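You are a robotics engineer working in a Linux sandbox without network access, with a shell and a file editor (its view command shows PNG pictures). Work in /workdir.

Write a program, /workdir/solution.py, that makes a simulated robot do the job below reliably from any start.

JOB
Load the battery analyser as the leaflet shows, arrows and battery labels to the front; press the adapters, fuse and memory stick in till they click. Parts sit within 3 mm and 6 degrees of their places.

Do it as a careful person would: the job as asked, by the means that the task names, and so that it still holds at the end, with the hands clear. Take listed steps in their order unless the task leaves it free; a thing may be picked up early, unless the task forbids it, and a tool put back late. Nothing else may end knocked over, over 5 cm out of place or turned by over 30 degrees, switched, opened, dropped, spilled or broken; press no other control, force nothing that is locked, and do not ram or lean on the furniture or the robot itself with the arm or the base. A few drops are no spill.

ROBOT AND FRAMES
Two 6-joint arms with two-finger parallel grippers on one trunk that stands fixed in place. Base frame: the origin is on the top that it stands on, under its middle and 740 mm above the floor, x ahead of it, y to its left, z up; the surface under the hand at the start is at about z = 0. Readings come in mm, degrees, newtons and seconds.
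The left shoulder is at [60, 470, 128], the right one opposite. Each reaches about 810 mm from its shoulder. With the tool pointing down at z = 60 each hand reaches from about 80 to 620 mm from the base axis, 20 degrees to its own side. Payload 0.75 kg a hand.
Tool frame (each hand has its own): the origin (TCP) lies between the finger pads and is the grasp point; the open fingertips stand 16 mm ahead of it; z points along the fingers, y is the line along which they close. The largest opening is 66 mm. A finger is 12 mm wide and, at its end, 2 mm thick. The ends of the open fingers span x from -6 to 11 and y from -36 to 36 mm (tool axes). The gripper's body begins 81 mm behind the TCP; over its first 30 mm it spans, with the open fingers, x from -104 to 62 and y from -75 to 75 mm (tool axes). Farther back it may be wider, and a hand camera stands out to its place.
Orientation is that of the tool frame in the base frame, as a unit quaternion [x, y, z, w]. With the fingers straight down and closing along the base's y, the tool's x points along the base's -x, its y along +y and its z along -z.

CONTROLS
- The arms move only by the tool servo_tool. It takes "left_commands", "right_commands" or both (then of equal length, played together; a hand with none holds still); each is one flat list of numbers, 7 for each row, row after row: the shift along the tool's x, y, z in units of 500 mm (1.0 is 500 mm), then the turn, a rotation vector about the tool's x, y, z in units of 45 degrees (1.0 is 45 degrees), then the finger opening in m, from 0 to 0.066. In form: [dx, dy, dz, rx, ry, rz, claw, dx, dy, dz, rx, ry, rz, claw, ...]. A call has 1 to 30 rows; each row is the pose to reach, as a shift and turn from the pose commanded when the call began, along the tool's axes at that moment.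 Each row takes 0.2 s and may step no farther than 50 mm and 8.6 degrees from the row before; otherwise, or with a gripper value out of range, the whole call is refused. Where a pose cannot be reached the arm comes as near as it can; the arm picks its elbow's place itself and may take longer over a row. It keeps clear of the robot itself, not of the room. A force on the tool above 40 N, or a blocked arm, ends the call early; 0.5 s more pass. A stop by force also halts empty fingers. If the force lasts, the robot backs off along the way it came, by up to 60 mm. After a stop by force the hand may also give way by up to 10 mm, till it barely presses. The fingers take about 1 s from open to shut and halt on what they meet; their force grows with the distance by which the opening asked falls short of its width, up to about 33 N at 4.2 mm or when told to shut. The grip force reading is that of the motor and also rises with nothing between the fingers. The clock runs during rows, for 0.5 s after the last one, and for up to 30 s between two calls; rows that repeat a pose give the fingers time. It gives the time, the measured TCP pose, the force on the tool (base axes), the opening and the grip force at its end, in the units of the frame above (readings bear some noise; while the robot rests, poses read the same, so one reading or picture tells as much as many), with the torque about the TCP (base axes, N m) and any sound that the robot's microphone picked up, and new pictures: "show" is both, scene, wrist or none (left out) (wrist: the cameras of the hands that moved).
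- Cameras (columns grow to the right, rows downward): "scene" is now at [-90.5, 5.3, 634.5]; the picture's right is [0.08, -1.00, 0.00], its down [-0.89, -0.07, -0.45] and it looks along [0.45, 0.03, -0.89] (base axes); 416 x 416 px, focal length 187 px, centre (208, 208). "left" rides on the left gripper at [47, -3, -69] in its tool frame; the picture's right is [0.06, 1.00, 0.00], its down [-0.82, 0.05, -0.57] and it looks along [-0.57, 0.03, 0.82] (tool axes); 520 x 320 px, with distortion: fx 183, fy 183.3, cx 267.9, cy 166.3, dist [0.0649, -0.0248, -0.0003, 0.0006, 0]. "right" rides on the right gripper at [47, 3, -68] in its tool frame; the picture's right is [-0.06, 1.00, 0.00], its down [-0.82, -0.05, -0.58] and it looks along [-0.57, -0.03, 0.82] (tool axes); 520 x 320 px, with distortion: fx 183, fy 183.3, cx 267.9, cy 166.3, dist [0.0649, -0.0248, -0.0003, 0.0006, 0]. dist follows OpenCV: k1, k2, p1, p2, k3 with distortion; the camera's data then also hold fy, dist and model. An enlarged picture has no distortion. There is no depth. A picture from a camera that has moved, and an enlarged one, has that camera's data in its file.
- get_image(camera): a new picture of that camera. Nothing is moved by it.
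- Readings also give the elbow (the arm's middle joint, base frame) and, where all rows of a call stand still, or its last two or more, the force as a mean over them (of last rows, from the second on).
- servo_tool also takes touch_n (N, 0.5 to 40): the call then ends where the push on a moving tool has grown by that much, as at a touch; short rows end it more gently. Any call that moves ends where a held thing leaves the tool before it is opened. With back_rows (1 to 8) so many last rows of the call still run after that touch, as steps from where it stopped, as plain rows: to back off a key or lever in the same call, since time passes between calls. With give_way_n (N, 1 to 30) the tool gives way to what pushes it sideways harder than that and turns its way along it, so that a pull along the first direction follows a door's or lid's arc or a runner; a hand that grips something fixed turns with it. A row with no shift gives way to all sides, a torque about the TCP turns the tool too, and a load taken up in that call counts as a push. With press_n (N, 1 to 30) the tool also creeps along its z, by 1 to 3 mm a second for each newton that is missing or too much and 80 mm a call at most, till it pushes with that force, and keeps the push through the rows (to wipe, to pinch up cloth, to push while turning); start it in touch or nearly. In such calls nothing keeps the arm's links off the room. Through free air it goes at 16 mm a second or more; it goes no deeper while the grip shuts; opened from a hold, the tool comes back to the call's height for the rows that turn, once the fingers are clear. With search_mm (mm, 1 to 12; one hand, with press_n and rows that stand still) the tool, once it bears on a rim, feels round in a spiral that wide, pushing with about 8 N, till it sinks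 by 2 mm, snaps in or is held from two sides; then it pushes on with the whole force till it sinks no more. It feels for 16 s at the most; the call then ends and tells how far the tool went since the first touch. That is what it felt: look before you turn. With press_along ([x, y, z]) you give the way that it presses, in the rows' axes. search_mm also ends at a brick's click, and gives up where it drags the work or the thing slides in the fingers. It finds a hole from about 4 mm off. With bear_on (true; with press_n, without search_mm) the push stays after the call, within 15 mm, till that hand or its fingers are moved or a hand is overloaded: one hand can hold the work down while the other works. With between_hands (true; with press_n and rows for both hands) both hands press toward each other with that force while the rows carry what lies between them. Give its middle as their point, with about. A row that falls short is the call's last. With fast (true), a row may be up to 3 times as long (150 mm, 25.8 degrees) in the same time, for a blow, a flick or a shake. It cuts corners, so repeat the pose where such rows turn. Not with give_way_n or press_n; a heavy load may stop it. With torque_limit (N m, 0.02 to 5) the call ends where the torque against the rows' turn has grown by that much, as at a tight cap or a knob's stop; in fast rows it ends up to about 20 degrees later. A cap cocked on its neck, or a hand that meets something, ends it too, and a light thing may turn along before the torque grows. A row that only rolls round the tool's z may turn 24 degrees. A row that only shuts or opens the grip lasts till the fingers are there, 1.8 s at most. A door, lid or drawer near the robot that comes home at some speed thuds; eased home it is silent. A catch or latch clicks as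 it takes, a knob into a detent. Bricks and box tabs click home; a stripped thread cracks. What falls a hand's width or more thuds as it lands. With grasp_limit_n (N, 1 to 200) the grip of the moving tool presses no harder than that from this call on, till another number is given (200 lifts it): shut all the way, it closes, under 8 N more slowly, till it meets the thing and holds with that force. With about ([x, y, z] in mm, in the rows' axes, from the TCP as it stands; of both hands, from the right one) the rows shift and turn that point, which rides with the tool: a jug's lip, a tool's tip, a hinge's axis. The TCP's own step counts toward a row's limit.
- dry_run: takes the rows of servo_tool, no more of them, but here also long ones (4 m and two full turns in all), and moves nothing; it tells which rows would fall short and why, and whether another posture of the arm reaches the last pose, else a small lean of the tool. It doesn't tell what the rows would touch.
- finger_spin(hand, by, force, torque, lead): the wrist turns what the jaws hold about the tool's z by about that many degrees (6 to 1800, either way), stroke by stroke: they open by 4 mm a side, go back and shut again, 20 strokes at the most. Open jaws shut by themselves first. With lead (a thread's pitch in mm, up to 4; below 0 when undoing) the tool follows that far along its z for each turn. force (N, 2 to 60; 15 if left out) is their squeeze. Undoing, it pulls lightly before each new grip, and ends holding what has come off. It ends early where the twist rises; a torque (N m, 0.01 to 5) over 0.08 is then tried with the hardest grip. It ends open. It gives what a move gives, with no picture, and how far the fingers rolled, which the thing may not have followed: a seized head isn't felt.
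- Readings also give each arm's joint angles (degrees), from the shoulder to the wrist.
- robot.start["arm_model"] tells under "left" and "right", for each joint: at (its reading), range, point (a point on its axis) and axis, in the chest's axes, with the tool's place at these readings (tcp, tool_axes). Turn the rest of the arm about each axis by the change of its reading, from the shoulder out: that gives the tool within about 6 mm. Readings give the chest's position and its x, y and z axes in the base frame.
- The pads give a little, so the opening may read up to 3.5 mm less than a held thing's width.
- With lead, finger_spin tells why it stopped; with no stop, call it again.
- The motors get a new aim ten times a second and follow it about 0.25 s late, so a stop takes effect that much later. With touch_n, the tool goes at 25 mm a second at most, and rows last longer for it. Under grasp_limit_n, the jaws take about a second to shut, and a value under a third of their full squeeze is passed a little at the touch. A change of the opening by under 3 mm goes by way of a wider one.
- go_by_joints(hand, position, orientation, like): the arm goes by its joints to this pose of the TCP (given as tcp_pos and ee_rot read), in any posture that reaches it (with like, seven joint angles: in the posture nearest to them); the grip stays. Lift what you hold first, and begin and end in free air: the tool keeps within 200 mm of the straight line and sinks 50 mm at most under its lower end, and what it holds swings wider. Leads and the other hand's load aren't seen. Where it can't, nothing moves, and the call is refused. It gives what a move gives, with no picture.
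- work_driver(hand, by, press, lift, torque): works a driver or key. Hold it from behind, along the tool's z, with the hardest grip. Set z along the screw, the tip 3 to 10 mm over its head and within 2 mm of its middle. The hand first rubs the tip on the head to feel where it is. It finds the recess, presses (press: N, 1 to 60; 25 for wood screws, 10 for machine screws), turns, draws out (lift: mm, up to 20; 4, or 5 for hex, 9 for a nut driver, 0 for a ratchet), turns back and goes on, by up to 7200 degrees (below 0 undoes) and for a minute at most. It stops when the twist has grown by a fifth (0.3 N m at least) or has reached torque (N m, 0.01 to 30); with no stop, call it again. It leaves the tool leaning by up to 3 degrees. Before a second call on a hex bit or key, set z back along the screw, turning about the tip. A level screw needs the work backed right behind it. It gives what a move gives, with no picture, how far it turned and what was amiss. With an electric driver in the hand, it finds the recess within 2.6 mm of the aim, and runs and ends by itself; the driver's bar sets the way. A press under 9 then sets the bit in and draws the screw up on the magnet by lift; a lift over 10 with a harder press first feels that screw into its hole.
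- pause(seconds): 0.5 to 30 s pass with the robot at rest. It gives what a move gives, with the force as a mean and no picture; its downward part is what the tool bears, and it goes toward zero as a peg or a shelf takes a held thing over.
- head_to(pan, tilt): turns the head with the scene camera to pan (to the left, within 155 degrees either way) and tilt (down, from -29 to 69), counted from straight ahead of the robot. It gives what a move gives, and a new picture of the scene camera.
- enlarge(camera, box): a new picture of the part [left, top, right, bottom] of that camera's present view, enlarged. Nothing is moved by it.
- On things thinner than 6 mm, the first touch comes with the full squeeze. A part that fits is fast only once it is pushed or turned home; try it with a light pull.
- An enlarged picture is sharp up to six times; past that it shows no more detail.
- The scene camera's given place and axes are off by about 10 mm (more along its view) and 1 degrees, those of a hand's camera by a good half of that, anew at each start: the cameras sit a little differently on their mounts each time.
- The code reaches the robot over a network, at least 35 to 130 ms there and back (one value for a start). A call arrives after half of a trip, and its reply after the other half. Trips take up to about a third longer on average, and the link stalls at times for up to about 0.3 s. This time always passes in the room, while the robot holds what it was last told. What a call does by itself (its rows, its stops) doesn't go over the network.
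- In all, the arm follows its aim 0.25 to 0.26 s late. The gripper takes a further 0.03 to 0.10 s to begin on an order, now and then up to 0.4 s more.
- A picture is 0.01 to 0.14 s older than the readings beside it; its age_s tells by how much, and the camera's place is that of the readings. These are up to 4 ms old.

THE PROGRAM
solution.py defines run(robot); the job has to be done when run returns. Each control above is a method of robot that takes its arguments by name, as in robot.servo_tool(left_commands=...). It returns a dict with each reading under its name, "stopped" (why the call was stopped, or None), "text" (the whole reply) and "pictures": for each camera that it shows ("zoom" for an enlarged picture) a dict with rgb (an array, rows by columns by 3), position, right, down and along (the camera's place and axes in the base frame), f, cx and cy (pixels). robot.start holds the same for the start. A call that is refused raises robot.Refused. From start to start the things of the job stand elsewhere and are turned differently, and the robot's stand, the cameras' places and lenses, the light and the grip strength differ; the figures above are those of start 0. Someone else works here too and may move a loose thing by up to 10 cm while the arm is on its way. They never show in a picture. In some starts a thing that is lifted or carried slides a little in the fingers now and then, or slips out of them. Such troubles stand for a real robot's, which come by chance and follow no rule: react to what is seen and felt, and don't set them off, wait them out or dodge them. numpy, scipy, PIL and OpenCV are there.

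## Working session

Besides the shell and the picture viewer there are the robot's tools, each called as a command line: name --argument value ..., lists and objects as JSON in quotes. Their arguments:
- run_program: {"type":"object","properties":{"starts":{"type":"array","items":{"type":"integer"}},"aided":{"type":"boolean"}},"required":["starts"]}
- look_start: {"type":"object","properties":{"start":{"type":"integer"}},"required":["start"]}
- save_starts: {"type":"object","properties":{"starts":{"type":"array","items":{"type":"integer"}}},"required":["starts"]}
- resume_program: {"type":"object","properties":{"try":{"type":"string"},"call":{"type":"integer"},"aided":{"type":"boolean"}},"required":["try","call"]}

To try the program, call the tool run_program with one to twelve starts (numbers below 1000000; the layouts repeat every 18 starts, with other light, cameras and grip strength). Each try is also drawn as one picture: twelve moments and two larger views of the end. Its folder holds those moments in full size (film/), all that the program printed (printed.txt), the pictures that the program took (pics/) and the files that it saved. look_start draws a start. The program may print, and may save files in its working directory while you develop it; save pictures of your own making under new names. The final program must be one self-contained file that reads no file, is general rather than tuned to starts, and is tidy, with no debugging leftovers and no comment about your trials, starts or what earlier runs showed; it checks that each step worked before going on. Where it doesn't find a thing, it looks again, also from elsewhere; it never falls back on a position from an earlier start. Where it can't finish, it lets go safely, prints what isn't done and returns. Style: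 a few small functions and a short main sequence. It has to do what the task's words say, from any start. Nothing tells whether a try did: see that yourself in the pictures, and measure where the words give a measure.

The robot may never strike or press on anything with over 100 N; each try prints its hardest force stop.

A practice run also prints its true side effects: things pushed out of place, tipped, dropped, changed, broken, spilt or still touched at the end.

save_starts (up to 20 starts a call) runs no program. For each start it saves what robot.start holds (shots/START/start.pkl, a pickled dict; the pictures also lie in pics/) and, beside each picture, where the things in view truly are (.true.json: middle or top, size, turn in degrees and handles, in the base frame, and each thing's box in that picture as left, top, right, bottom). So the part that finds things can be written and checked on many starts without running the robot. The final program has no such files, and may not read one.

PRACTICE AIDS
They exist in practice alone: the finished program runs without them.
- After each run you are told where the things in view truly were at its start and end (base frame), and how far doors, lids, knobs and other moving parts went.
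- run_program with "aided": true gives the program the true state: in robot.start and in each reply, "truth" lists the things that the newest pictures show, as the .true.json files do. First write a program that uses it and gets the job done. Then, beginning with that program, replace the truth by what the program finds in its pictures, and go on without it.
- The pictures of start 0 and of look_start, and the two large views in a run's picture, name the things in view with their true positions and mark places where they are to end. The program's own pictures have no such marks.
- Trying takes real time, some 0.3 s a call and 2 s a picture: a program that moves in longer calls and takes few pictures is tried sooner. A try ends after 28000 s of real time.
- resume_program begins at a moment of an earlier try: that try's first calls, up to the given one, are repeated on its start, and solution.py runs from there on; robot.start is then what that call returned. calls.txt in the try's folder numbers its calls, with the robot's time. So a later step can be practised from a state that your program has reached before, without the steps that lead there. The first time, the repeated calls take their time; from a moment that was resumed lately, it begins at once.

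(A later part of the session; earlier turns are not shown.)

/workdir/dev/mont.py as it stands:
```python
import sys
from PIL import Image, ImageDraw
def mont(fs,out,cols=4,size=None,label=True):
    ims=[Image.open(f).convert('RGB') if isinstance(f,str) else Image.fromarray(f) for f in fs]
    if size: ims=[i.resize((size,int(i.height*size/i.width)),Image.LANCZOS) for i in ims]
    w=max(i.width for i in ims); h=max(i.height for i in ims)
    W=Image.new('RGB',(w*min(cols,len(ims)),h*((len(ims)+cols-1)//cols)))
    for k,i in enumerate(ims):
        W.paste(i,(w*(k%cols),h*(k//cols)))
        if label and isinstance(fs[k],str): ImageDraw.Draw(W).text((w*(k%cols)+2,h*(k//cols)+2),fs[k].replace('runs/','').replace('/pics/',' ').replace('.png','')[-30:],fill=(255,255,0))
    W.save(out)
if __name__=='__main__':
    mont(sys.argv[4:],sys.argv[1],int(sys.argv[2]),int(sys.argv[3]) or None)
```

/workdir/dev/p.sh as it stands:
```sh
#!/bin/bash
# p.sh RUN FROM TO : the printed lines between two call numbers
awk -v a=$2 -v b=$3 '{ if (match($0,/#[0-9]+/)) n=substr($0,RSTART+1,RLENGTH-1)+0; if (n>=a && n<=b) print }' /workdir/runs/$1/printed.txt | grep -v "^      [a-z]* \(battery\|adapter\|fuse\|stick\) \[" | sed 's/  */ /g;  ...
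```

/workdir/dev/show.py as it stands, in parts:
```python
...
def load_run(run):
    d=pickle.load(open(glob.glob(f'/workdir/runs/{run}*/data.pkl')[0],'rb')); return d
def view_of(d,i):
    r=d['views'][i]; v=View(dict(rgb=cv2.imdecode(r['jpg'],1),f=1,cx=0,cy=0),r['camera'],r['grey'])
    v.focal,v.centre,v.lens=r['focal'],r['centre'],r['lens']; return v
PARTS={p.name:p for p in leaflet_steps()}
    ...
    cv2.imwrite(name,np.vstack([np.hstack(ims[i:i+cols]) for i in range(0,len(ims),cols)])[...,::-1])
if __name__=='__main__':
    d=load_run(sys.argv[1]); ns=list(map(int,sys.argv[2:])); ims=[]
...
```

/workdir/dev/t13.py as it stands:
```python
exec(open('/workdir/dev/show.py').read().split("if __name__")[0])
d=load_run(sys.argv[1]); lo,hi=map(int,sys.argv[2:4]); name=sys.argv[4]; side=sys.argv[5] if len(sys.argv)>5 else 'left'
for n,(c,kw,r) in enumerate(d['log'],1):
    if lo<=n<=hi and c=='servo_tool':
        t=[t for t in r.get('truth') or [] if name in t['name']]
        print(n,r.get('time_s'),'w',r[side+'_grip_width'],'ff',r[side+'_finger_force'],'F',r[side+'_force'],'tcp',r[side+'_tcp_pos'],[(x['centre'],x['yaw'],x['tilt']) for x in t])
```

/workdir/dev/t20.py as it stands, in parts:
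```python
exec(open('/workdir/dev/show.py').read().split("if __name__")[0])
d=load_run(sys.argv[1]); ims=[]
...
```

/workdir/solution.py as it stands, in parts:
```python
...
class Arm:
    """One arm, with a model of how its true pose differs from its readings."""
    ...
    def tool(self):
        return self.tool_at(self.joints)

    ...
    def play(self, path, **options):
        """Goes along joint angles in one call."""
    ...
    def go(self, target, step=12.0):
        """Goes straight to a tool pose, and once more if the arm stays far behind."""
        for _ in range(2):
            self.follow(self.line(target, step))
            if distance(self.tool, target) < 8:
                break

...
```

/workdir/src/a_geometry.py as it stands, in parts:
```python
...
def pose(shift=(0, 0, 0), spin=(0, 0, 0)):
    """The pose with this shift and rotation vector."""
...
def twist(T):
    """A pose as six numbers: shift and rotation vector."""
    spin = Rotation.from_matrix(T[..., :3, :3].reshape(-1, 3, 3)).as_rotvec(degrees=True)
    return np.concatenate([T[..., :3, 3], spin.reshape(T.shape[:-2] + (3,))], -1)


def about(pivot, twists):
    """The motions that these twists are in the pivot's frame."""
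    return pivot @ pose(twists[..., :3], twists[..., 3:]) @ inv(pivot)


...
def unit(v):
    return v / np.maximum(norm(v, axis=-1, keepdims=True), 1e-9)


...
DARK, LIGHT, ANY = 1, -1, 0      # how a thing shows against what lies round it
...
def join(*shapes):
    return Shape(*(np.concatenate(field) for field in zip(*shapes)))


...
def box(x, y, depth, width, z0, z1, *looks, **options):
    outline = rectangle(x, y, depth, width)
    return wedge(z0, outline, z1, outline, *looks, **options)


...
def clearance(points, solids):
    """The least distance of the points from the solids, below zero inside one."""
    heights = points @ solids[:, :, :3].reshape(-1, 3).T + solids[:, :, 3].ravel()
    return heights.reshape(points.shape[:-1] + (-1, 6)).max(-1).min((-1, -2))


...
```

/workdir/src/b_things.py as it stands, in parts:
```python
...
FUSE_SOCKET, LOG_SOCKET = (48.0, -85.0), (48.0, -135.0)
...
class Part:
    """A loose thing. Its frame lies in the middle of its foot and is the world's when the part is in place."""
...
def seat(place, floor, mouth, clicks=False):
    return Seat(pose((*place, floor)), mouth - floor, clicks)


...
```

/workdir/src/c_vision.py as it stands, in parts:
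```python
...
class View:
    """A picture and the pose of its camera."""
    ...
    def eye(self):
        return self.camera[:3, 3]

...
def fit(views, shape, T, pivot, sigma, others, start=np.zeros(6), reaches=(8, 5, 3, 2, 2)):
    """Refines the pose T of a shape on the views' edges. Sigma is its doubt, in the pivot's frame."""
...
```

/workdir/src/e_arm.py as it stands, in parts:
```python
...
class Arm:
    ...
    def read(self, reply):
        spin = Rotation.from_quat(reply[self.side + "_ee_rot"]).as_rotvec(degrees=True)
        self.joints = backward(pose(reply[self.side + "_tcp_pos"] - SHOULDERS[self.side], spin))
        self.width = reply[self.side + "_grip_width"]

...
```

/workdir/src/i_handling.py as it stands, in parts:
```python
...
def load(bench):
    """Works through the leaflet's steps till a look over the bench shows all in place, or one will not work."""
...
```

View /workdir/view/a.png

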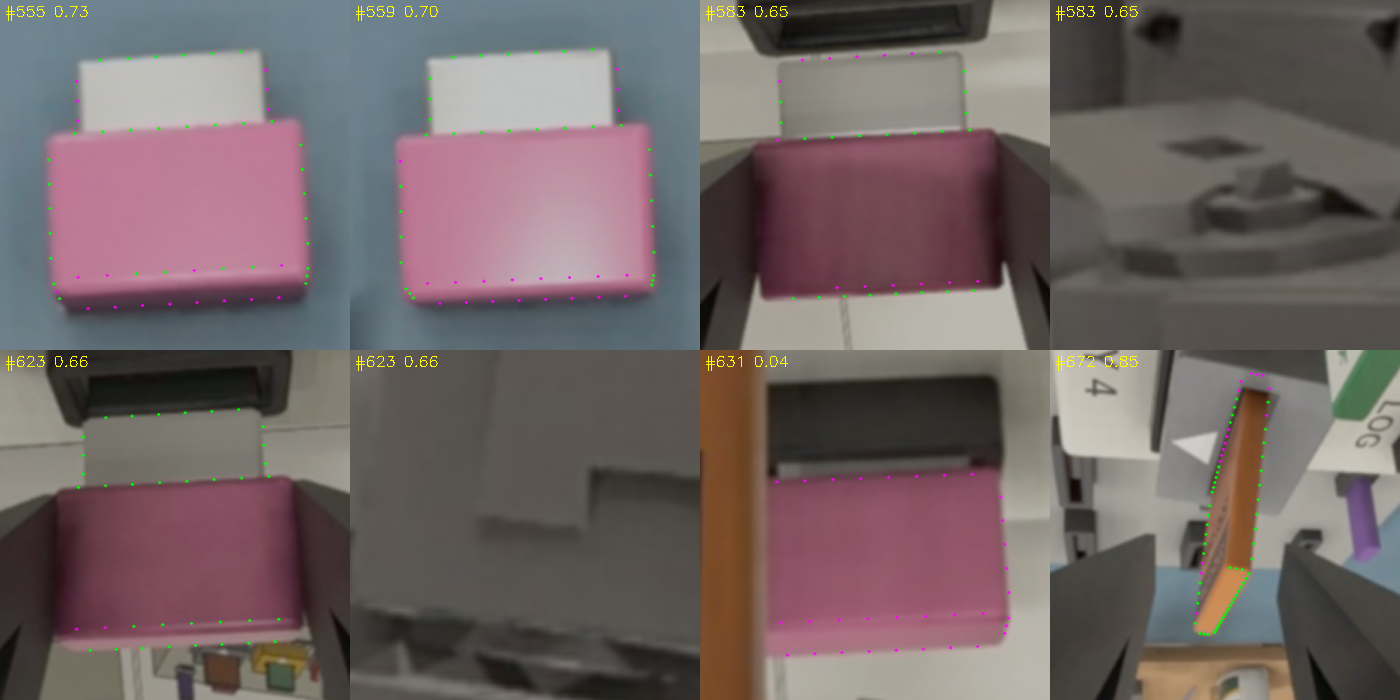

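```bash
cd /workdir; python3 - <<'E'
exec(open('/workdir/dev/show.py').read().split("if __name__")[0])
d=load_run('018_start14')
for p in d['plays']:
    if 204<=p[0]<=216: print(p[0],'from',p[2],'sense',p[3],'n',len(p[4]),'first',p[4][0],'last',p[4][-1],'->',p[6],p[7])
for n,(c,kw,r) in enumerate(d['log'],1):
    if 211<=n<=215: print(n,c,r['text'][:50].replace('\n','|'),[l for l in r['text'].split('\n') if 'reach' in l or 'short' in l])
E
grep -h -A12 '"blade fuse"' shots/0/pics/000_scene.true.json | tr -d '\n ' | head -c 600; ls shots
```

```text
204 from [ 23.56  12.75 120.31  63.32  48.56  68.96] sense [ 1.  1. -1.  1. -1. -1.] n 7 first [ 23.56  11.95 120.01  62.4   49.02  70.3 ] last [ 23.56   8.26 118.22  58.08  51.61  76.8 ] -> [ 23.4    8.45 118.53  57.34  51.64  77.49] None
205 from [ 23.4    8.45 118.53  57.34  51.64  77.49] sense [ 1. -1. -1. -1.  1.  1.] n 24 first [ 23.58   5.76 118.11  57.17  51.67  77.84] last [ 59.22  48.5   36.95  24.21  58.23 145.12] -> [ 59.22  47.81  36.83  23.97  58.56 145.19] None
206 from [ 59.22  47.81  36.83  23.97  58.56 145.19] sense [ 1.  1. -1. -1.  1.  1.] n 4 first [ 59.12  47.99  37.4   24.55  58.16 144.55] last [ 58.92  48.42  38.41  25.7   57.44 143.29] -> [ 58.89  49.28  36.9   25.47  57.85 143.46] None
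207 from [ 58.89  49.28  36.9   25.47  57.85 143.46] sense [-1.  1.  1.  1. -1. -1.] n 5 first [ 59.42  49.92  37.41  25.1   58.24 143.89] last [ 58.92  48.42  38.41  25.7   57.44 143.29] -> [ 58.7   49.03  38.09  26.01  57.73 143.4 ] None
212 from [ 58.7   49.03  38.09  26.01  57.73 143.4 ] sense [-1. -1.  1.  1. -1. -1.] n 3 first [ 58.84  49.13  38.61  26.27  56.97 143.35] last [ 58.99  49.24  39.09  26.53  56.23 143.3 ] -> [ 59.26  48.81  39.71  26.47  56.04 143.1 ] None
213 from [ 59.26  48.81  39.71  26.47  56.04 143.1 ] sense [ 1.  1.  1.  1. -1. -1.] n 5 first [ 58.49  47.74  38.09  25.93  57.03 143.9 ] last [ 58.99  49.24  39.09  26.53  56.23 143.3 ] -> [ 59.09  48.47  40.1   26.48  55.48 143.39] None
214 from [ 59.09  48.47  40.1   26.48  55.48 143.39] sense [ 1.  1.  1.  1. -1. -1.] n 5 first [ 58.54  47.62  38.21  25.91  56.91 143.95] last [ 59.04  49.12  39.21  26.51  56.11 143.35] -> [ 58.98  49.71  38.68  26.51  56.67 143.35] None
216 from [ 58.98  49.71  38.68  26.51  56.67 143.35] sense [ 1.  1.  1.  1. -1. -1.] n 8 first [ 58.98  49.77  37.61  26.19  57.57 143.91] last [ 58.98  51.17  29.18  24.28  63.89 147.52] -> [ 58.99  50.99  29.06  24.35  63.7  147.56] None
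211 enlarge 5.94 times; it has an f, cx and cy of its own []
212 servo_tool time_s: 308.5|left_tcp_pos: [331.5, 405.7, 275.9]| []
213 servo_tool time_s: 310.1|left_tcp_pos: [331.4, 405.7, 275.9]| []
214 servo_tool time_s: 311.6|left_tcp_pos: [331.4, 405.8, 276.0]| []
215 servo_tool time_s: 313.9|left_tcp_pos: [331.3, 405.8, 276.0]| []
{"time_s":0.0,"things":[{"name":"whitebattery","centre":[317.0,-234.0,36.0],"size":[39.0,6.0,56.0],"yaw":-90.0,"tilt":0,"foot_top_z":[8.0,64.0],"box":[274,188,289,196]},{"name":"blackbattery","centre":[242.0,-319.0,41.0],"size":[50.0,6.0,66.0],"yaw":-90.0,"tilt":0,"foot_top_z":[8.0,74.0],"box":[298,206,320,215]},{"name":"greenbattery","centre":[317.0,-319.0,35.0],"size":[34.0,6.0,53.0],"yaw":-90.0,"tilt":0,"foot_top_z":[8.0,61.0],"box":[297,190,312,197]},{"name":"orangebattery","centre":[242.0,-234.0,39.0],"size":[44.0,6.0,61.0],"yaw":-90.0,"tilt":0,"foot_top_z":[8.0,69.0],"box":[276,205,293,20
1
10
11
12
13
14
15
16
17
2
3
4
5
6
7
8
9
```

```bash
cd /workdir; ls runs/*/data.pkl | wc -l; grep -h -o '"name": *"blade fuse"[^}]*' shots/1/pics/000_scene.true.json | head -2; python3 - <<'E'
import json
for n in (1,0,15):
    import glob
    for t in json.load(open(glob.glob(f'/workdir/shots/{n}/pics/*scene.true.json')[0]))['things']:
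        if 'fuse' in t['name'] or 'stick' in t['name']: print(n,t)
E
cat > dev/t21.py <<'E'
exec(open('/workdir/dev/show.py').read().split("if __name__")[0])
# dims of the fuse from its sightings at rest
cases=[]
for f in sorted(glob.glob('runs/01[5-9]*/data.pkl')):
    run=f.split('/')[1]; d=pickle.load(open(f,'rb')); seen=set()
    for x in d['fits']:
        if x['part']==sys.argv[1] and len(x['views'])==1 and x['quality']>.55 and x['n'] not in seen and x['truth'] and x['truth'][1] in (0,90):
            v=view_of(d,x['views'][0])
            if v.eye[2]<400:
                seen.add(x['n']); P=PARTS[x['part']]; T=x['pose']; k=np.abs(T[2,:3]).argmax(); up=T[:3,k]*np.sign(T[2,k])
                L=about(pose((T@P.middle)[:3,3]),np.r_[0,0,0,unit(np.cross(up,Z))*np.degrees(np.arccos(up[2].clip(-1,1)))])@T
                cases.append((run,x['n'],v,L,x['others'][np.array([clearance((T@P.middle)[:3,3][None],o[None])<150 for o in x['others']])]))
pickle.dump([(r,n,v.__dict__,L,o) for r,n,v,L,o in cases],open('/tmp/cases.pkl','wb')); print(len(cases))
E
python3 dev/t21.py "blade fuse"
```

```text
22
"name": "blade fuse", "centre": [423.0, -340.0, 14.0], "size": [29.0, 9.0, 28.0], "yaw": -161.0, "tilt": 0, "foot_top_z": [0.0, 28.0], "box": [315, 176, 323, 185]
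1 {'name': 'memory stick', 'centre': [342.0, -184.0, 34.0], 'size': [18.0, 9.0, 52.0], 'yaw': -90.0, 'tilt': 0, 'foot_top_z': [8.0, 60.0], 'box': [278, 183, 286, 191]}
1 {'name': 'blade fuse', 'centre': [423.0, -340.0, 14.0], 'size': [29.0, 9.0, 28.0], 'yaw': -161.0, 'tilt': 0, 'foot_top_z': [0.0, 28.0], 'box': [315, 176, 323, 185]}
0 {'name': 'memory stick', 'centre': [392.0, -234.0, 34.0], 'size': [18.0, 9.0, 52.0], 'yaw': -90.0, 'tilt': 0, 'foot_top_z': [8.0, 60.0], 'box': [275, 172, 283, 180]}
0 {'name': 'blade fuse', 'centre': [464.0, -331.0, 5.0], 'size': [29.0, 9.0, 28.0], 'yaw': -92.0, 'tilt': 90, 'foot_top_z': [0.0, 9.0], 'box': [294, 166, 301, 173]}
15 {'name': 'memory stick', 'centre': [292.0, -234.0, 34.0], 'size': [18.0, 9.0, 52.0], 'yaw': -90.0, 'tilt': 0, 'foot_top_z': [8.0, 60.0], 'box': [268, 175, 275, 182]}
15 {'name': 'blade fuse', 'centre': [331.0, -315.0, 22.0], 'size': [29.0, 9.0, 28.0], 'yaw': -64.0, 'tilt': 0, 'foot_top_z': [8.0, 36.0]}
31
```

```bash
cd /workdir; cat > dev/t22.py <<'E'
exec(open('/workdir/dev/lib.py').read())
cases=[]
for r,n,vd,L,o in pickle.load(open('/tmp/cases.pkl','rb')):
    v=View.__new__(View); v.__dict__=vd; cases.append((r,n,v,L,o))
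def make(x):
    t,w,h,rad,pt,pw,ph,prad=x
    p=Part("blade fuse",(195,95,150),(t,w,h),(rad,rad),seat(FUSE_SOCKET,60,70,True),plug=(pt,pw,ph))
    p.shape=join(p.body,box(0,0,pt,pw,0,ph,ANY,prad,gap=3.5)); return p
def ev(x,show=False):
    p=make(x); tot=0; ext=0; tl=[]
    for r,n,v,L,o in cases:
        piv=pose((L@p.middle)[:3,3])
        f=fit([v],p.shape,L,piv,[3,3,3,.4,.4,4],o,reaches=(4,3,2))
        tot+=f.quality*f.extent; ext+=f.extent
        if show:
            g=fit([v],p.shape,f.pose,piv,[3,3,3,3,3,4],o,reaches=(4,3,2,2,2))
            print(r,n,'%.2f %.2f'%(f.quality,g.quality),twist(inv(f.pose)@g.pose)[3:], 'z %.1f'%(f.pose@p.middle)[2,3])
    return tot/ext
x=np.array([9,28.6,28,1.0,6,22,10,.7]); best=ev(x,True); print(best)
for it in range(3):
    for i in range(8):
        for s in (.3,-.3):
            while True:
                y=x.copy(); y[i]+=s
                if y[i]<.05: break
                e=ev(y)
                if e>best+5e-4: x,best=y,e
                else: break
    print(x,best,flush=True)
ev(x,True)
E
time python3 dev/t22.py
```

```text
015_start13 355 0.72 0.77 [-0.44  0.31 -0.32] z 18.0
015_start13 382 0.51 0.51 [0.02 0.05 0.37] z 22.0
015_start13 386 0.74 0.75 [-0.18  0.59 -0.09] z 22.8
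015_start13 391 0.78 0.78 [0.19 0.81 0.02] z 22.3
015_start5 453 0.93 0.93 [0.72 0.06 0.  ] z 16.0
015_start5 457 0.92 0.92 [-0.18 -0.52  0.08] z 15.4
015_start8 480 0.91 0.92 [-0.48 -0.46 -0.04] z 24.0
015_start8 484 0.89 0.90 [ 0.59 -0.04  0.02] z 24.0
017_start0 464 0.76 0.76 [ 0.06 -0.23 -0.24] z 1.4
017_start0 474 0.71 0.69 [-0.28 -0.98 -0.02] z 2.5
017_start0 513 0.75 0.76 [-0.09 -1.47  0.77] z 1.5
017_start0 517 0.76 0.76 [-0.3   0.34 -0.32] z 2.0
017_start0 551 0.89 0.91 [-0.36 -1.69 -0.29] z 9.6
017_start0 557 0.80 0.92 [ 0.74 -0.28  0.04] z 12.8
017_start0 561 0.93 0.93 [ 0.63  0.1  -0.14] z 14.7
017_start17 341 0.78 0.78 [ 0.02  0.02 -0.21] z 13.8
017_start17 345 0.81 0.82 [-0.14 -0.   -0.31] z 15.0
017_start17 379 0.78 0.81 [-0.24  0.18  0.21] z 16.6
018_start14 463 0.71 0.73 [0.07 0.75 0.36] z 6.5
018_start14 468 0.82 0.81 [ 0.24 -0.38 -0.03] z 5.2
018_start14 535 0.76 0.79 [-0.08  1.05  0.33] z 4.2
018_start14 555 0.66 0.66 [ 0.13  0.31 -0.17] z 4.7
018_start14 559 0.68 0.68 [ 0.32 -1.72 -0.63] z 4.4
018_start16 526 0.94 0.94 [ 0.04 -0.44  0.08] z 17.4
018_start16 531 0.93 0.93 [ 0.39 -0.14  0.02] z 17.0
018_start16 574 0.86 0.87 [ 0.74 -0.25 -0.01] z 74.7
018_start17 431 0.82 0.82 [-0.05  0.    0.02] z 14.5
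018_start17 435 0.85 0.86 [-0.98 -0.1  -0.18] z 14.7
018_start17 467 0.83 0.84 [-0.26 -0.11 -0.26] z 16.7
018_start2 585 0.75 0.78 [ 0.08 -0.92 -0.55] z 12.7
018_start2 589 0.75 0.81 [-0.21 -1.23  0.39] z 14.9
0.7964069073763954
[ 9.  29.2 28.3  0.4  5.7 21.4  9.7  1. ] 0.835821771128161
[ 9.  28.9 28.   0.4  6.  21.4  9.7  1. ] 0.849917840826168
[ 9.  28.9 28.   0.4  6.  21.4  9.7  1. ] 0.849917840826168
015_start13 355 0.79 0.86 [-0.3   0.51  0.07] z 18.6
015_start13 382 0.50 0.50 [-0.03  0.    0.28] z 22.0
015_start13 386 0.84 0.83 [-0.34  0.25  0.16] z 21.8
015_start13 391 0.85 0.85 [ 0.    0.2  -0.23] z 21.2
015_start5 453 0.94 0.94 [0.03 0.09 0.01] z 14.1
015_start5 457 0.92 0.93 [-0.6  -0.17  0.04] z 14.0
015_start8 480 0.91 0.92 [ 0.04 -0.16  0.02] z 21.8
015_start8 484 0.93 0.93 [-0.36  0.31  0.07] z 22.1
017_start0 464 0.83 0.86 [-0.13  2.89  0.67] z 0.8
017_start0 474 0.87 0.90 [ 0.26 -1.58  1.34] z 0.4
017_start0 513 0.82 0.83 [-0.06  0.41  0.32] z 1.1
017_start0 517 0.84 0.85 [-0.07  0.1   0.91] z 1.4
017_start0 551 0.88 0.90 [-0.79  1.1  -1.01] z 9.8
017_start0 557 0.92 0.93 [ 0.41  0.17 -0.02] z 12.8
017_start0 561 0.93 0.93 [ 0.25  0.34 -0.1 ] z 13.3
017_start17 341 0.83 0.84 [-0.5   0.08 -0.31] z 13.4
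017_start17 345 0.84 0.84 [0.17 0.11 0.11] z 12.9
017_start17 379 0.85 0.84 [ 0.43 -0.    0.01] z 16.2
018_start14 463 0.74 0.77 [ 0.23 -1.41  0.04] z 5.0
018_start14 468 0.84 0.83 [-0.01  0.47  0.05] z 4.8
018_start14 535 0.89 0.89 [0.02 0.5  0.41] z 3.4
018_start14 555 0.82 0.81 [ 0.29 -0.32  0.44] z 3.4
018_start14 559 0.85 0.82 [-0.3   0.98  0.78] z 1.8
018_start16 526 0.94 0.94 [ 0.11 -0.35  0.1 ] z 15.4
018_start16 531 0.93 0.93 [-0.16  0.11 -0.01] z 15.4
018_start16 574 0.85 0.82 [ 0.54 -0.55 -0.09] z 73.7
018_start17 431 0.86 0.86 [0.2  0.01 0.07] z 13.8
018_start17 435 0.86 0.86 [-0.56 -0.02 -0.07] z 13.9
018_start17 467 0.84 0.83 [ 0.27 -0.09 -0.19] z 16.3
018_start2 585 0.71 0.75 [-0.1  -1.   -0.35] z 13.1
018_start2 589 0.76 0.78 [-0.12 -0.79  0.23] z 12.9
real	0m31.900s
user	0m31.072s
sys	0m0.371s
```

```bash
cd /workdir; ls runs/018_start17; python3 - <<'E'
import pickle,glob,numpy as np
for f in sorted(glob.glob('runs/01[78]*/data.pkl')):
    d=pickle.load(open(f,'rb')); s=''
    last={}
    for n,(c,kw,r) in enumerate(d['log'],1):
        for t in r.get('truth') or []:
            if 'adapter' in t['name']:
                k=(t['centre'][2],t['tilt']); nm=t['name'][:4]
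                if nm in last and last[nm][0]<=77 and last[nm][0]>=73 and k!=last[nm] and n>200: s+=f" {n}:{nm}{k[0]:.0f}/{k[1]}"
                last[nm]=k
        if r.get('heard'): s+=f" [{n} {kw.get('press_n')}{'s' if 'search_mm' in kw else ''} {str(r['heard'])[:14]}]"
    print(f.split('/')[1],s)
E
```

```text
calls.txt
data.pkl
film
film.png
pics
printed.txt
solution.py
017_start0  [77 20 snap] [112 20 snap] [196 20 snap] [253 20 snap] [591 20 snap] [628 20 snap]
017_start17  [65 20 snap] [100 20 snap] [135 20 snap] [170 20 snap] 209:blue74/0 210:blue76/4 211:blue76/3
017_start2 
018_start14  [68 20 snap] [110 20 snap] [150 20 snap] [185 20 snap] 223:blue74/0 232:blue74/1 233:blue75/1 274:blue74/1 276:blue75/1 311:blue74/1 312:blue75/1 384:blue74/1 385:blue75/1 573:blue74/1 575:grey74/1 576:grey75/3 577:grey75/4 578:grey76/6 584:yell74/1 584:grey77/10 586:grey77/9 587:grey76/8 589:yell75/2 616:grey76/7 625:grey77/7 [625 20s snap] 695:grey76/7
018_start15  [91 20 snap] [134 20 snap] [167 20 snap] [215 20 snap] 250:blue74/1 251:blue74/0 370:yell75/2
018_start16  [95 20 snap] [145 20 snap] [184 20 snap] [281 20 snap] [569 20 snap] [608 20s snap]
018_start17  [73 20 snap] [109 20 snap] [145 20 snap] [178 20 snap] 219:blue75/2 [536 20 snap] [566 20 snap]
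018_start2  [268 20 snap] 269:blue74/0 [305 20 snap] [342 20 snap] [395 20 snap] 443:blue74/1 444:blue75/3 446:blue76/3 480:blue75/3 481:blue76/3 528:blue75/3 529:blue76/3 571:blue75/3 572:blue76/3 617:blue75/3 [618 20 snap] [652 20 snap]
018_start4  [72 20 snap] [109 20 snap] [146 20 snap] [179 20 snap] 236:blue74/1 238:blue74/0
```

```bash
cd /workdir; dev/p.sh 018_start2 415 452 210; echo; dev/p.sh 018_start17 190 228 210; python3 dev/t13.py 018_start2 436 452 "blue ad" right;  python3 dev/t13.py 018_start17 212 224 "blue ad" right
```

```text
 #420 in_hand a0.63 .69/136 b.69/134 [-22.5 113.7 132.2 0.4 -0.3 -0.2] true [-22. 114. 133. 0.] tilt 0 w 4.7
 settle x7 [-0. 0.5 -2.3]
 #431 in_hand a0.65 .74/135 b.74/135 [-21.6 113.6 116.9 -0.5 0.5 -0.1] true [-22. 113. 118. 0.] tilt 1 w 4.7
 settle x6 [-0.3 0.1 -2.1]
 #441 in_hand a0.66 .72/135 b.74/134 [-22.1 112.9 117.8 -0.1 -0.1 -0.3] true [-23. 112. 119. 0.] tilt 0 w 4.7
 #442 right {'press_n': 5} F [6.1, 7.7, 11.9] w 4.7 []
 part at [-19.8 113.5 112.3 0.8 0.3 -0.6] true [-21. 113. 114. 0.] tilt 2
 #443 right {'press_n': 9, 'search_mm': 3} F [-7.6, -10.4, -2.3] w 4.7 d): it sank and bears again, or is held from two sides; the commanded po ['the right tool went since the first touch: [0.1, 2.1, -13.2]']
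 part at [-19.4 115.3 99.2 0.7 0.7 -0.7] true [-21. 114. 101. 0.] tilt 3
 #444 right {'press_n': 18} F [0.5, -0.2, 17.8] w 4.9 []
 part at [-18.6 119.4 99.7 3.1 0.5 -1.1] true [-20. 116. 102. 0.] tilt 6
 #445 right {'press_n': 1} F [-3.7, -6.7, 6.6] w 4.7 []
 part at [-19.4 119.5 100.1 2.6 0.3 -0.9] true [-21. 116. 102. 0.] tilt 6
 #449 look_at a0.75 .58/43 b.76/46 [-22. 114.7 99.8 -1.5 0.4 0.2] true [-22. 115. 101. 0.] tilt 3

 #192 look_at a0.81 .89/57 [0. -234.9 35.9 0. 0.1 0.1] true [0. -235. 36. 0.] tilt 0
#196 t=300 PLAN white battery right w 5.7 z [-0.0, 0.34, -0.94] -> [-22. 112.5 72. 0. 0. 0. ] z [0.0, 0.34, -0.94] q [75. 37. 55. 7. 67. -15.]
 #203 in_hand a0.76 .51/62 b.62/65 [-21.7 114. 124.6 -0.4 -0. -0.2] true [-22. 114. 126. 0.] tilt 1 w 4.7
 settle x4 [-0.5 -0. -0.3]
 #211 in_hand a0.85 .61/65 b.62/64 [-22.6 112.7 120.4 -1. 0.6 0. ] true [-22. 112. 121. 0.] tilt 1 w 4.7
 settle x1 [-0.6 0.1 0.6]
 #216 in_hand a0.76 .59/67 b.64/64 [-22.5 112.8 120.4 -0.2 0. 0.1] true [-22. 112. 121. 0.] tilt 1 w 4.7
 #217 right {'press_n': 5} F [3.9, 12.1, 9.2] w 4.7 []
 part at [-22.2 113.6 112.9 0.7 -0.1 0.2] true [-22. 113. 114. 0.] tilt 2
 #218 right {'press_n': 9, 'search_mm': 3} F [-0.1, 0.3, 1.6] w 4.7 d): it sank and bears again, or is held from two sides; the commanded po ['the right tool went since the first touch: [-0.3, 2.2, -13.7]']
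 part at [-22.3 117.4 99.3 2.9 -0.5 0.3] true [-22. 114. 100. 0.] tilt 2
 #219 right {'press_n': 18} F [0.3, -1.9, 20.2] w 4.7 []
 part at [-21.2 121.5 99.7 5.1 -0.9 0. ] true [-22. 116. 101. 0.] tilt 4
 #220 right {'press_n': 1} F [-2.6, -10.3, 4.6] w 4.7 []
 part at [-21.8 121.2 100. 4.7 -0.7 0.2] true [-22. 115. 102. 0.] tilt 5
 #225 look_at a0.66 .78/53 [-22.2 112.6 100. -0.1 -0. 0.2] true [-22. 115. 101. 0.] tilt 2
436 456.1 w 4.7 ff 23.1 F [1.6, 3.3, 3.9] tcp [344.7, 152.9, 143.0] [([345.0, 163.0, 74.0], -90.0, 0)]
437 457.7 w 4.7 ff 23.2 F [-8.0, -11.4, -0.5] tcp [344.2, 151.9, 139.3] [([345.0, 163.0, 74.0], -90.0, 0)]
442 461.6 w 4.7 ff 23.7 F [6.1, 7.7, 11.9] tcp [346.3, 152.3, 133.6] [([345.0, 163.0, 74.0], -90.0, 0)]
443 465.3 w 4.7 ff 23.0 F [-7.6, -10.4, -2.3] tcp [346.6, 154.2, 120.5] [([345.0, 163.0, 74.0], -90.0, 1)]
444 467.5 w 4.9 ff 22.7 F [0.5, -0.2, 17.8] tcp [346.7, 157.6, 120.5] [([345.0, 164.0, 75.0], -90.0, 3)]
445 469.0 w 4.7 ff 22.9 F [-3.7, -6.7, 6.6] tcp [346.0, 157.8, 121.0] [([345.0, 164.0, 75.0], -90.0, 3)]
446 470.4 w 19.8 ff 0.1 F [-6.2, -8.3, 0.0] tcp [347.2, 155.9, 111.2] [([345.0, 164.0, 76.0], -90.0, 3)]
447 472.4 w 19.8 ff 0.0 F [11.9, 20.7, -0.7] tcp [346.4, 124.0, 138.6] [([345.0, 164.0, 76.0], -90.0, 3)]
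450 478.8 w 19.8 ff 0.1 F [6.7, 2.8, 0.2] tcp [406.8, -290.9, 255.8] [([345.0, 164.0, 76.0], -90.0, 3)]
451 481.2 w 19.8 ff 0.1 F [8.7, 2.4, 4.0] tcp [330.4, -419.4, 278.4] [([345.0, 164.0, 76.0], -90.0, 3)]
212 319.3 w 4.7 ff 29.6 F [2.1, 5.6, -4.1] tcp [192.6, 111.6, 159.7] [([195.0, 113.0, 74.0], -90.0, 0)]
217 323.1 w 4.7 ff 29.9 F [3.9, 12.1, 9.2] tcp [192.9, 111.7, 152.2] [([195.0, 113.0, 74.0], -90.0, 0)]
218 328.6 w 4.7 ff 30.1 F [-0.1, 0.3, 1.6] tcp [192.9, 113.7, 138.7] [([195.0, 113.0, 74.0], -90.0, 0)]
219 330.8 w 4.7 ff 30.1 F [0.3, -1.9, 20.2] tcp [193.9, 116.2, 139.1] [([195.0, 113.0, 75.0], -90.0, 2)]
220 332.4 w 4.7 ff 30.4 F [-2.6, -10.3, 4.6] tcp [193.4, 116.2, 139.4] [([195.0, 113.0, 75.0], -90.0, 2)]
221 334.2 w 19.7 ff 0.0 F [1.2, 0.3, 0.9] tcp [193.6, 116.2, 139.4] [([195.0, 113.0, 75.0], -90.0, 2)]
222 336.1 w 19.7 ff 0.1 F [5.7, 19.4, 0.7] tcp [193.4, 97.3, 155.6] [([195.0, 113.0, 75.0], -90.0, 2)]
223 337.5 w 19.7 ff 0.0 F [4.1, 17.1, 2.6] tcp [192.3, 96.9, 179.8] [([195.0, 113.0, 75.0], -90.0, 2)]
```

```bash
cd /workdir; cp solution.py /tmp/solution_keep.py; sed -n 446,450p runs/018_start2/calls.txt | cut -c1-100; cat src/[a-e]_*.py > solution.py; cat >> solution.py <<'E'
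def run(robot):
    class S:
        start = dict(robot.start); Refused = robot.Refused; servo_tool = robot.servo_tool
    S.start['pictures'] = robot.get_image(camera='right')['pictures']
    arm = Arm(S, 'right'); arm.opening = 20
    def tell(r): print(r['right_tcp_pos'], r['right_force'], r.get('heard'), [(t['name'], t['centre'], t['tilt']) for t in r.get('truth') or [] if t['name'] in ('blue adapter', 'white battery')])
    T = arm.tool.copy(); print(T.round(2))
    T[:3, 3] = (346.3, 147, 125); arm.go(T, 5)
    T[:3, 3] = (346.3, 147, 105); arm.go(T, 4)
    for f in (4, 8, 14, 20, 27, 1):
        tell(arm.play([arm.joints] * 10, press_n=f, press_along=(-arm.tool[2, :3]).tolist(), show='wrist'))
    arm.go(arm.tool @ pose(-70 * Z), 5); tell(arm.play([arm.joints] * 3, show='both'))
E
```

```text
446 470.4 s servo_tool
447 472.4 s servo_tool
448 472.4 s get_image
449 472.8 s enlarge
450 478.8 s servo_tool
```

resume_program --try "018_start2" --call 449 --aided true

```text
start 2: the program ran to its end; ended at 497 s after 13 calls; force stops 0; side effects: none; picture: runs/019_start2/film.png
truly, at the start (base frame, mm): white battery middle [367.0, -184.0, 36.0], turned -90.0 degrees; black battery middle [292.0, -269.0, 41.0], turned -90.0 degrees; green battery middle [367.0, -269.0, 35.0], turned -90.0 degrees; orange battery middle [292.0, -184.0, 39.0], turned -90.0 degrees; blue adapter middle [196.0, 458.0, 14.0], turned 136.0 degrees; red adapter middle [362.0, 340.0, 22.0], turned 120.0 degrees; yellow adapter middle [422.0, 490.0, 14.0], turned -173.0 degrees; grey adapter middle [220.0, 218.0, 18.0], turned -147.0 degrees; memory stick middle [442.0, -184.0, 34.0], turned -90.0 degrees; blade fuse middle [160.0, -18.0, 14.0], turned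 135.0 degrees; battery analyser middle [367.0, 51.0, 40.0], turned -90.0 degrees; analyser board middle [367.0, 51.0, 12.0], turned -90.0 degrees; analyser leaflet middle [612.0, 33.0, 133.0], turned -89.0 degrees
truly, at the end (base frame, mm): white battery middle [345.0, 164.0, 100.0], turned -90.0 degrees; black battery middle [292.0, -269.0, 41.0], turned -90.0 degrees; green battery middle [367.0, -269.0, 35.0], turned -90.0 degrees; orange battery middle [292.0, -184.0, 39.0], turned -90.0 degrees; blue adapter middle [345.0, 163.0, 74.0], turned -90.0 degrees; red adapter middle [345.0, 88.0, 74.0], turned -90.0 degrees; yellow adapter middle [345.0, 13.0, 74.0], turned -90.0 degrees; grey adapter middle [345.0, -62.0, 74.0], turned -90.0 degrees; memory stick middle [442.0, -184.0, 34.0], turned -90.0 degrees; blade fuse middle [160.0, -18.0, 14.0], turned 135.0 degrees; battery analyser middle [367.0, 51.0, 40.0], turned -90.0 degrees; analyser board middle [367.0, 51.0, 12.0], turned -90.0 degrees; analyser leaflet middle [612.0, 33.0, 133.0], turned -89.0 degrees
[[-1.000e-01  1.000e+00 -0.000e+00  3.469e+02]
 [ 7.100e-01  7.000e-02  7.000e-01  1.236e+02]
 [ 7.000e-01  6.000e-02 -7.100e-01  1.394e+02]
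 [ 0.000e+00  0.000e+00  0.000e+00  1.000e+00]]
[343.8, 149.8, 97.5] [-6.3, -9.1, 7.5] None [('white battery', [345.0, 165.0, 101.0], 3), ('blue adapter', [345.0, 164.0, 75.0], 3)]
[345.1, 151.6, 96.2] [-0.7, -0.7, 9.3] None [('white battery', [345.0, 164.0, 100.0], 0), ('blue adapter', [345.0, 163.0, 74.0], 0)]
[345.8, 153.3, 95.8] [2.9, 3.8, 17.5] None [('white battery', [345.0, 164.0, 100.0], 0), ('blue adapter', [345.0, 163.0, 74.0], 0)]
[345.8, 153.2, 96.5] [3.1, 6.6, 19.9] None [('white battery', [345.0, 164.0, 100.0], 0), ('blue adapter', [345.0, 163.0, 74.0], 0)]
[347.8, 153.1, 97.7] [1.6, -0.9, 32.5] None [('white battery', [345.0, 164.0, 100.0], 0), ('blue adapter', [345.0, 163.0, 74.0], 0)]
[343.9, 151.3, 96.0] [-4.6, -6.3, 5.1] None [('white battery', [345.0, 164.0, 100.0], 0), ('blue adapter', [345.0, 163.0, 74.0], 0)]
[344.4, 101.3, 143.5] [8.1, 11.2, -2.4] None [('white battery', [345.0, 164.0, 100.0], 0), ('blue adapter', [345.0, 163.0, 74.0], 0)]
```

```bash
cd /workdir; cp -r src /tmp/src_018; python3 dev/t21.py "memory stick"; sed -e 's/p=Part("blade fuse",(195,95,150)/p=Part("memory stick",(108,70,160)/; s/x=np.array(\[9,28.6,28,1.0,6,22,10,.7\]); best=ev(x,True)/x=np.array([9,18,52,2.3,4.5,12,12,1.0]); best=ev(x)/' dev/t22.py > /tmp/t22s.py; python3 /tmp/t22s.py | cut -c1-70 | head -12
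python3 - <<'E'
import pickle,glob,numpy as np
for run in ('018_start4','018_start15'):
    d=pickle.load(open(f'/workdir/runs/{run}/data.pkl','rb'))
    t=[t for c,kw,r in d['log'] for t in r.get('truth') or [] if 'green' in t['name']][-1]; print(t)
    print([f['n'] for f in d['fits'] if 'green' in f['part'] and len(f['views'])==1 and d['views'][f['views'][0]]['camera'][2,3]>400][:12])
E
```

```text
14
0.8636467934943346
[ 9.3 18.  52.   2.3  4.5 12.  11.4  1. ] 0.8732107014921415
[ 9.  18.  52.9  2.3  4.5 12.  11.4  1. ] 0.8895665981596478
[ 9.  17.7 53.2  2.3  4.5 12.  11.4  1. ] 0.8932784615851911
015_start13 422 0.81 0.81 [ 0.14 -0.01  0.18] z 33.5
015_start13 426 0.84 0.85 [-0.41  0.5   0.98] z 33.4
015_start5 503 0.91 0.92 [-0.13  0.13  0.09] z 35.4
015_start5 507 0.92 0.93 [-0.44  0.21 -0.29] z 33.9
015_start8 515 0.92 0.93 [-0.2   0.22  0.26] z 34.0
015_start8 519 0.89 0.89 [ 0.01  0.03 -0.31] z 34.3
017_start0 599 0.89 0.88 [-0.39  0.18  0.22] z 34.9
017_start0 604 0.93 0.94 [-0.3   0.21  0.28] z 33.9
{'name': 'green battery', 'centre': [195.0, -28.0, 103.0], 'size': [34.0, 6.0, 53.0], 'yaw': -89.0, 'tilt': 39, 'foot_top_z': [72.0, 134.0]}
[39, 356, 365, 392, 419, 446, 473, 500, 527, 554, 581, 608]
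{'name': 'green battery', 'centre': [195.0, -30.0, 103.0], 'size': [34.0, 6.0, 53.0], 'yaw': -89.0, 'tilt': 45, 'foot_top_z': [73.0, 134.0]}
[39, 378, 387, 414, 441, 468, 495, 522, 549, 576, 603, 630]
```

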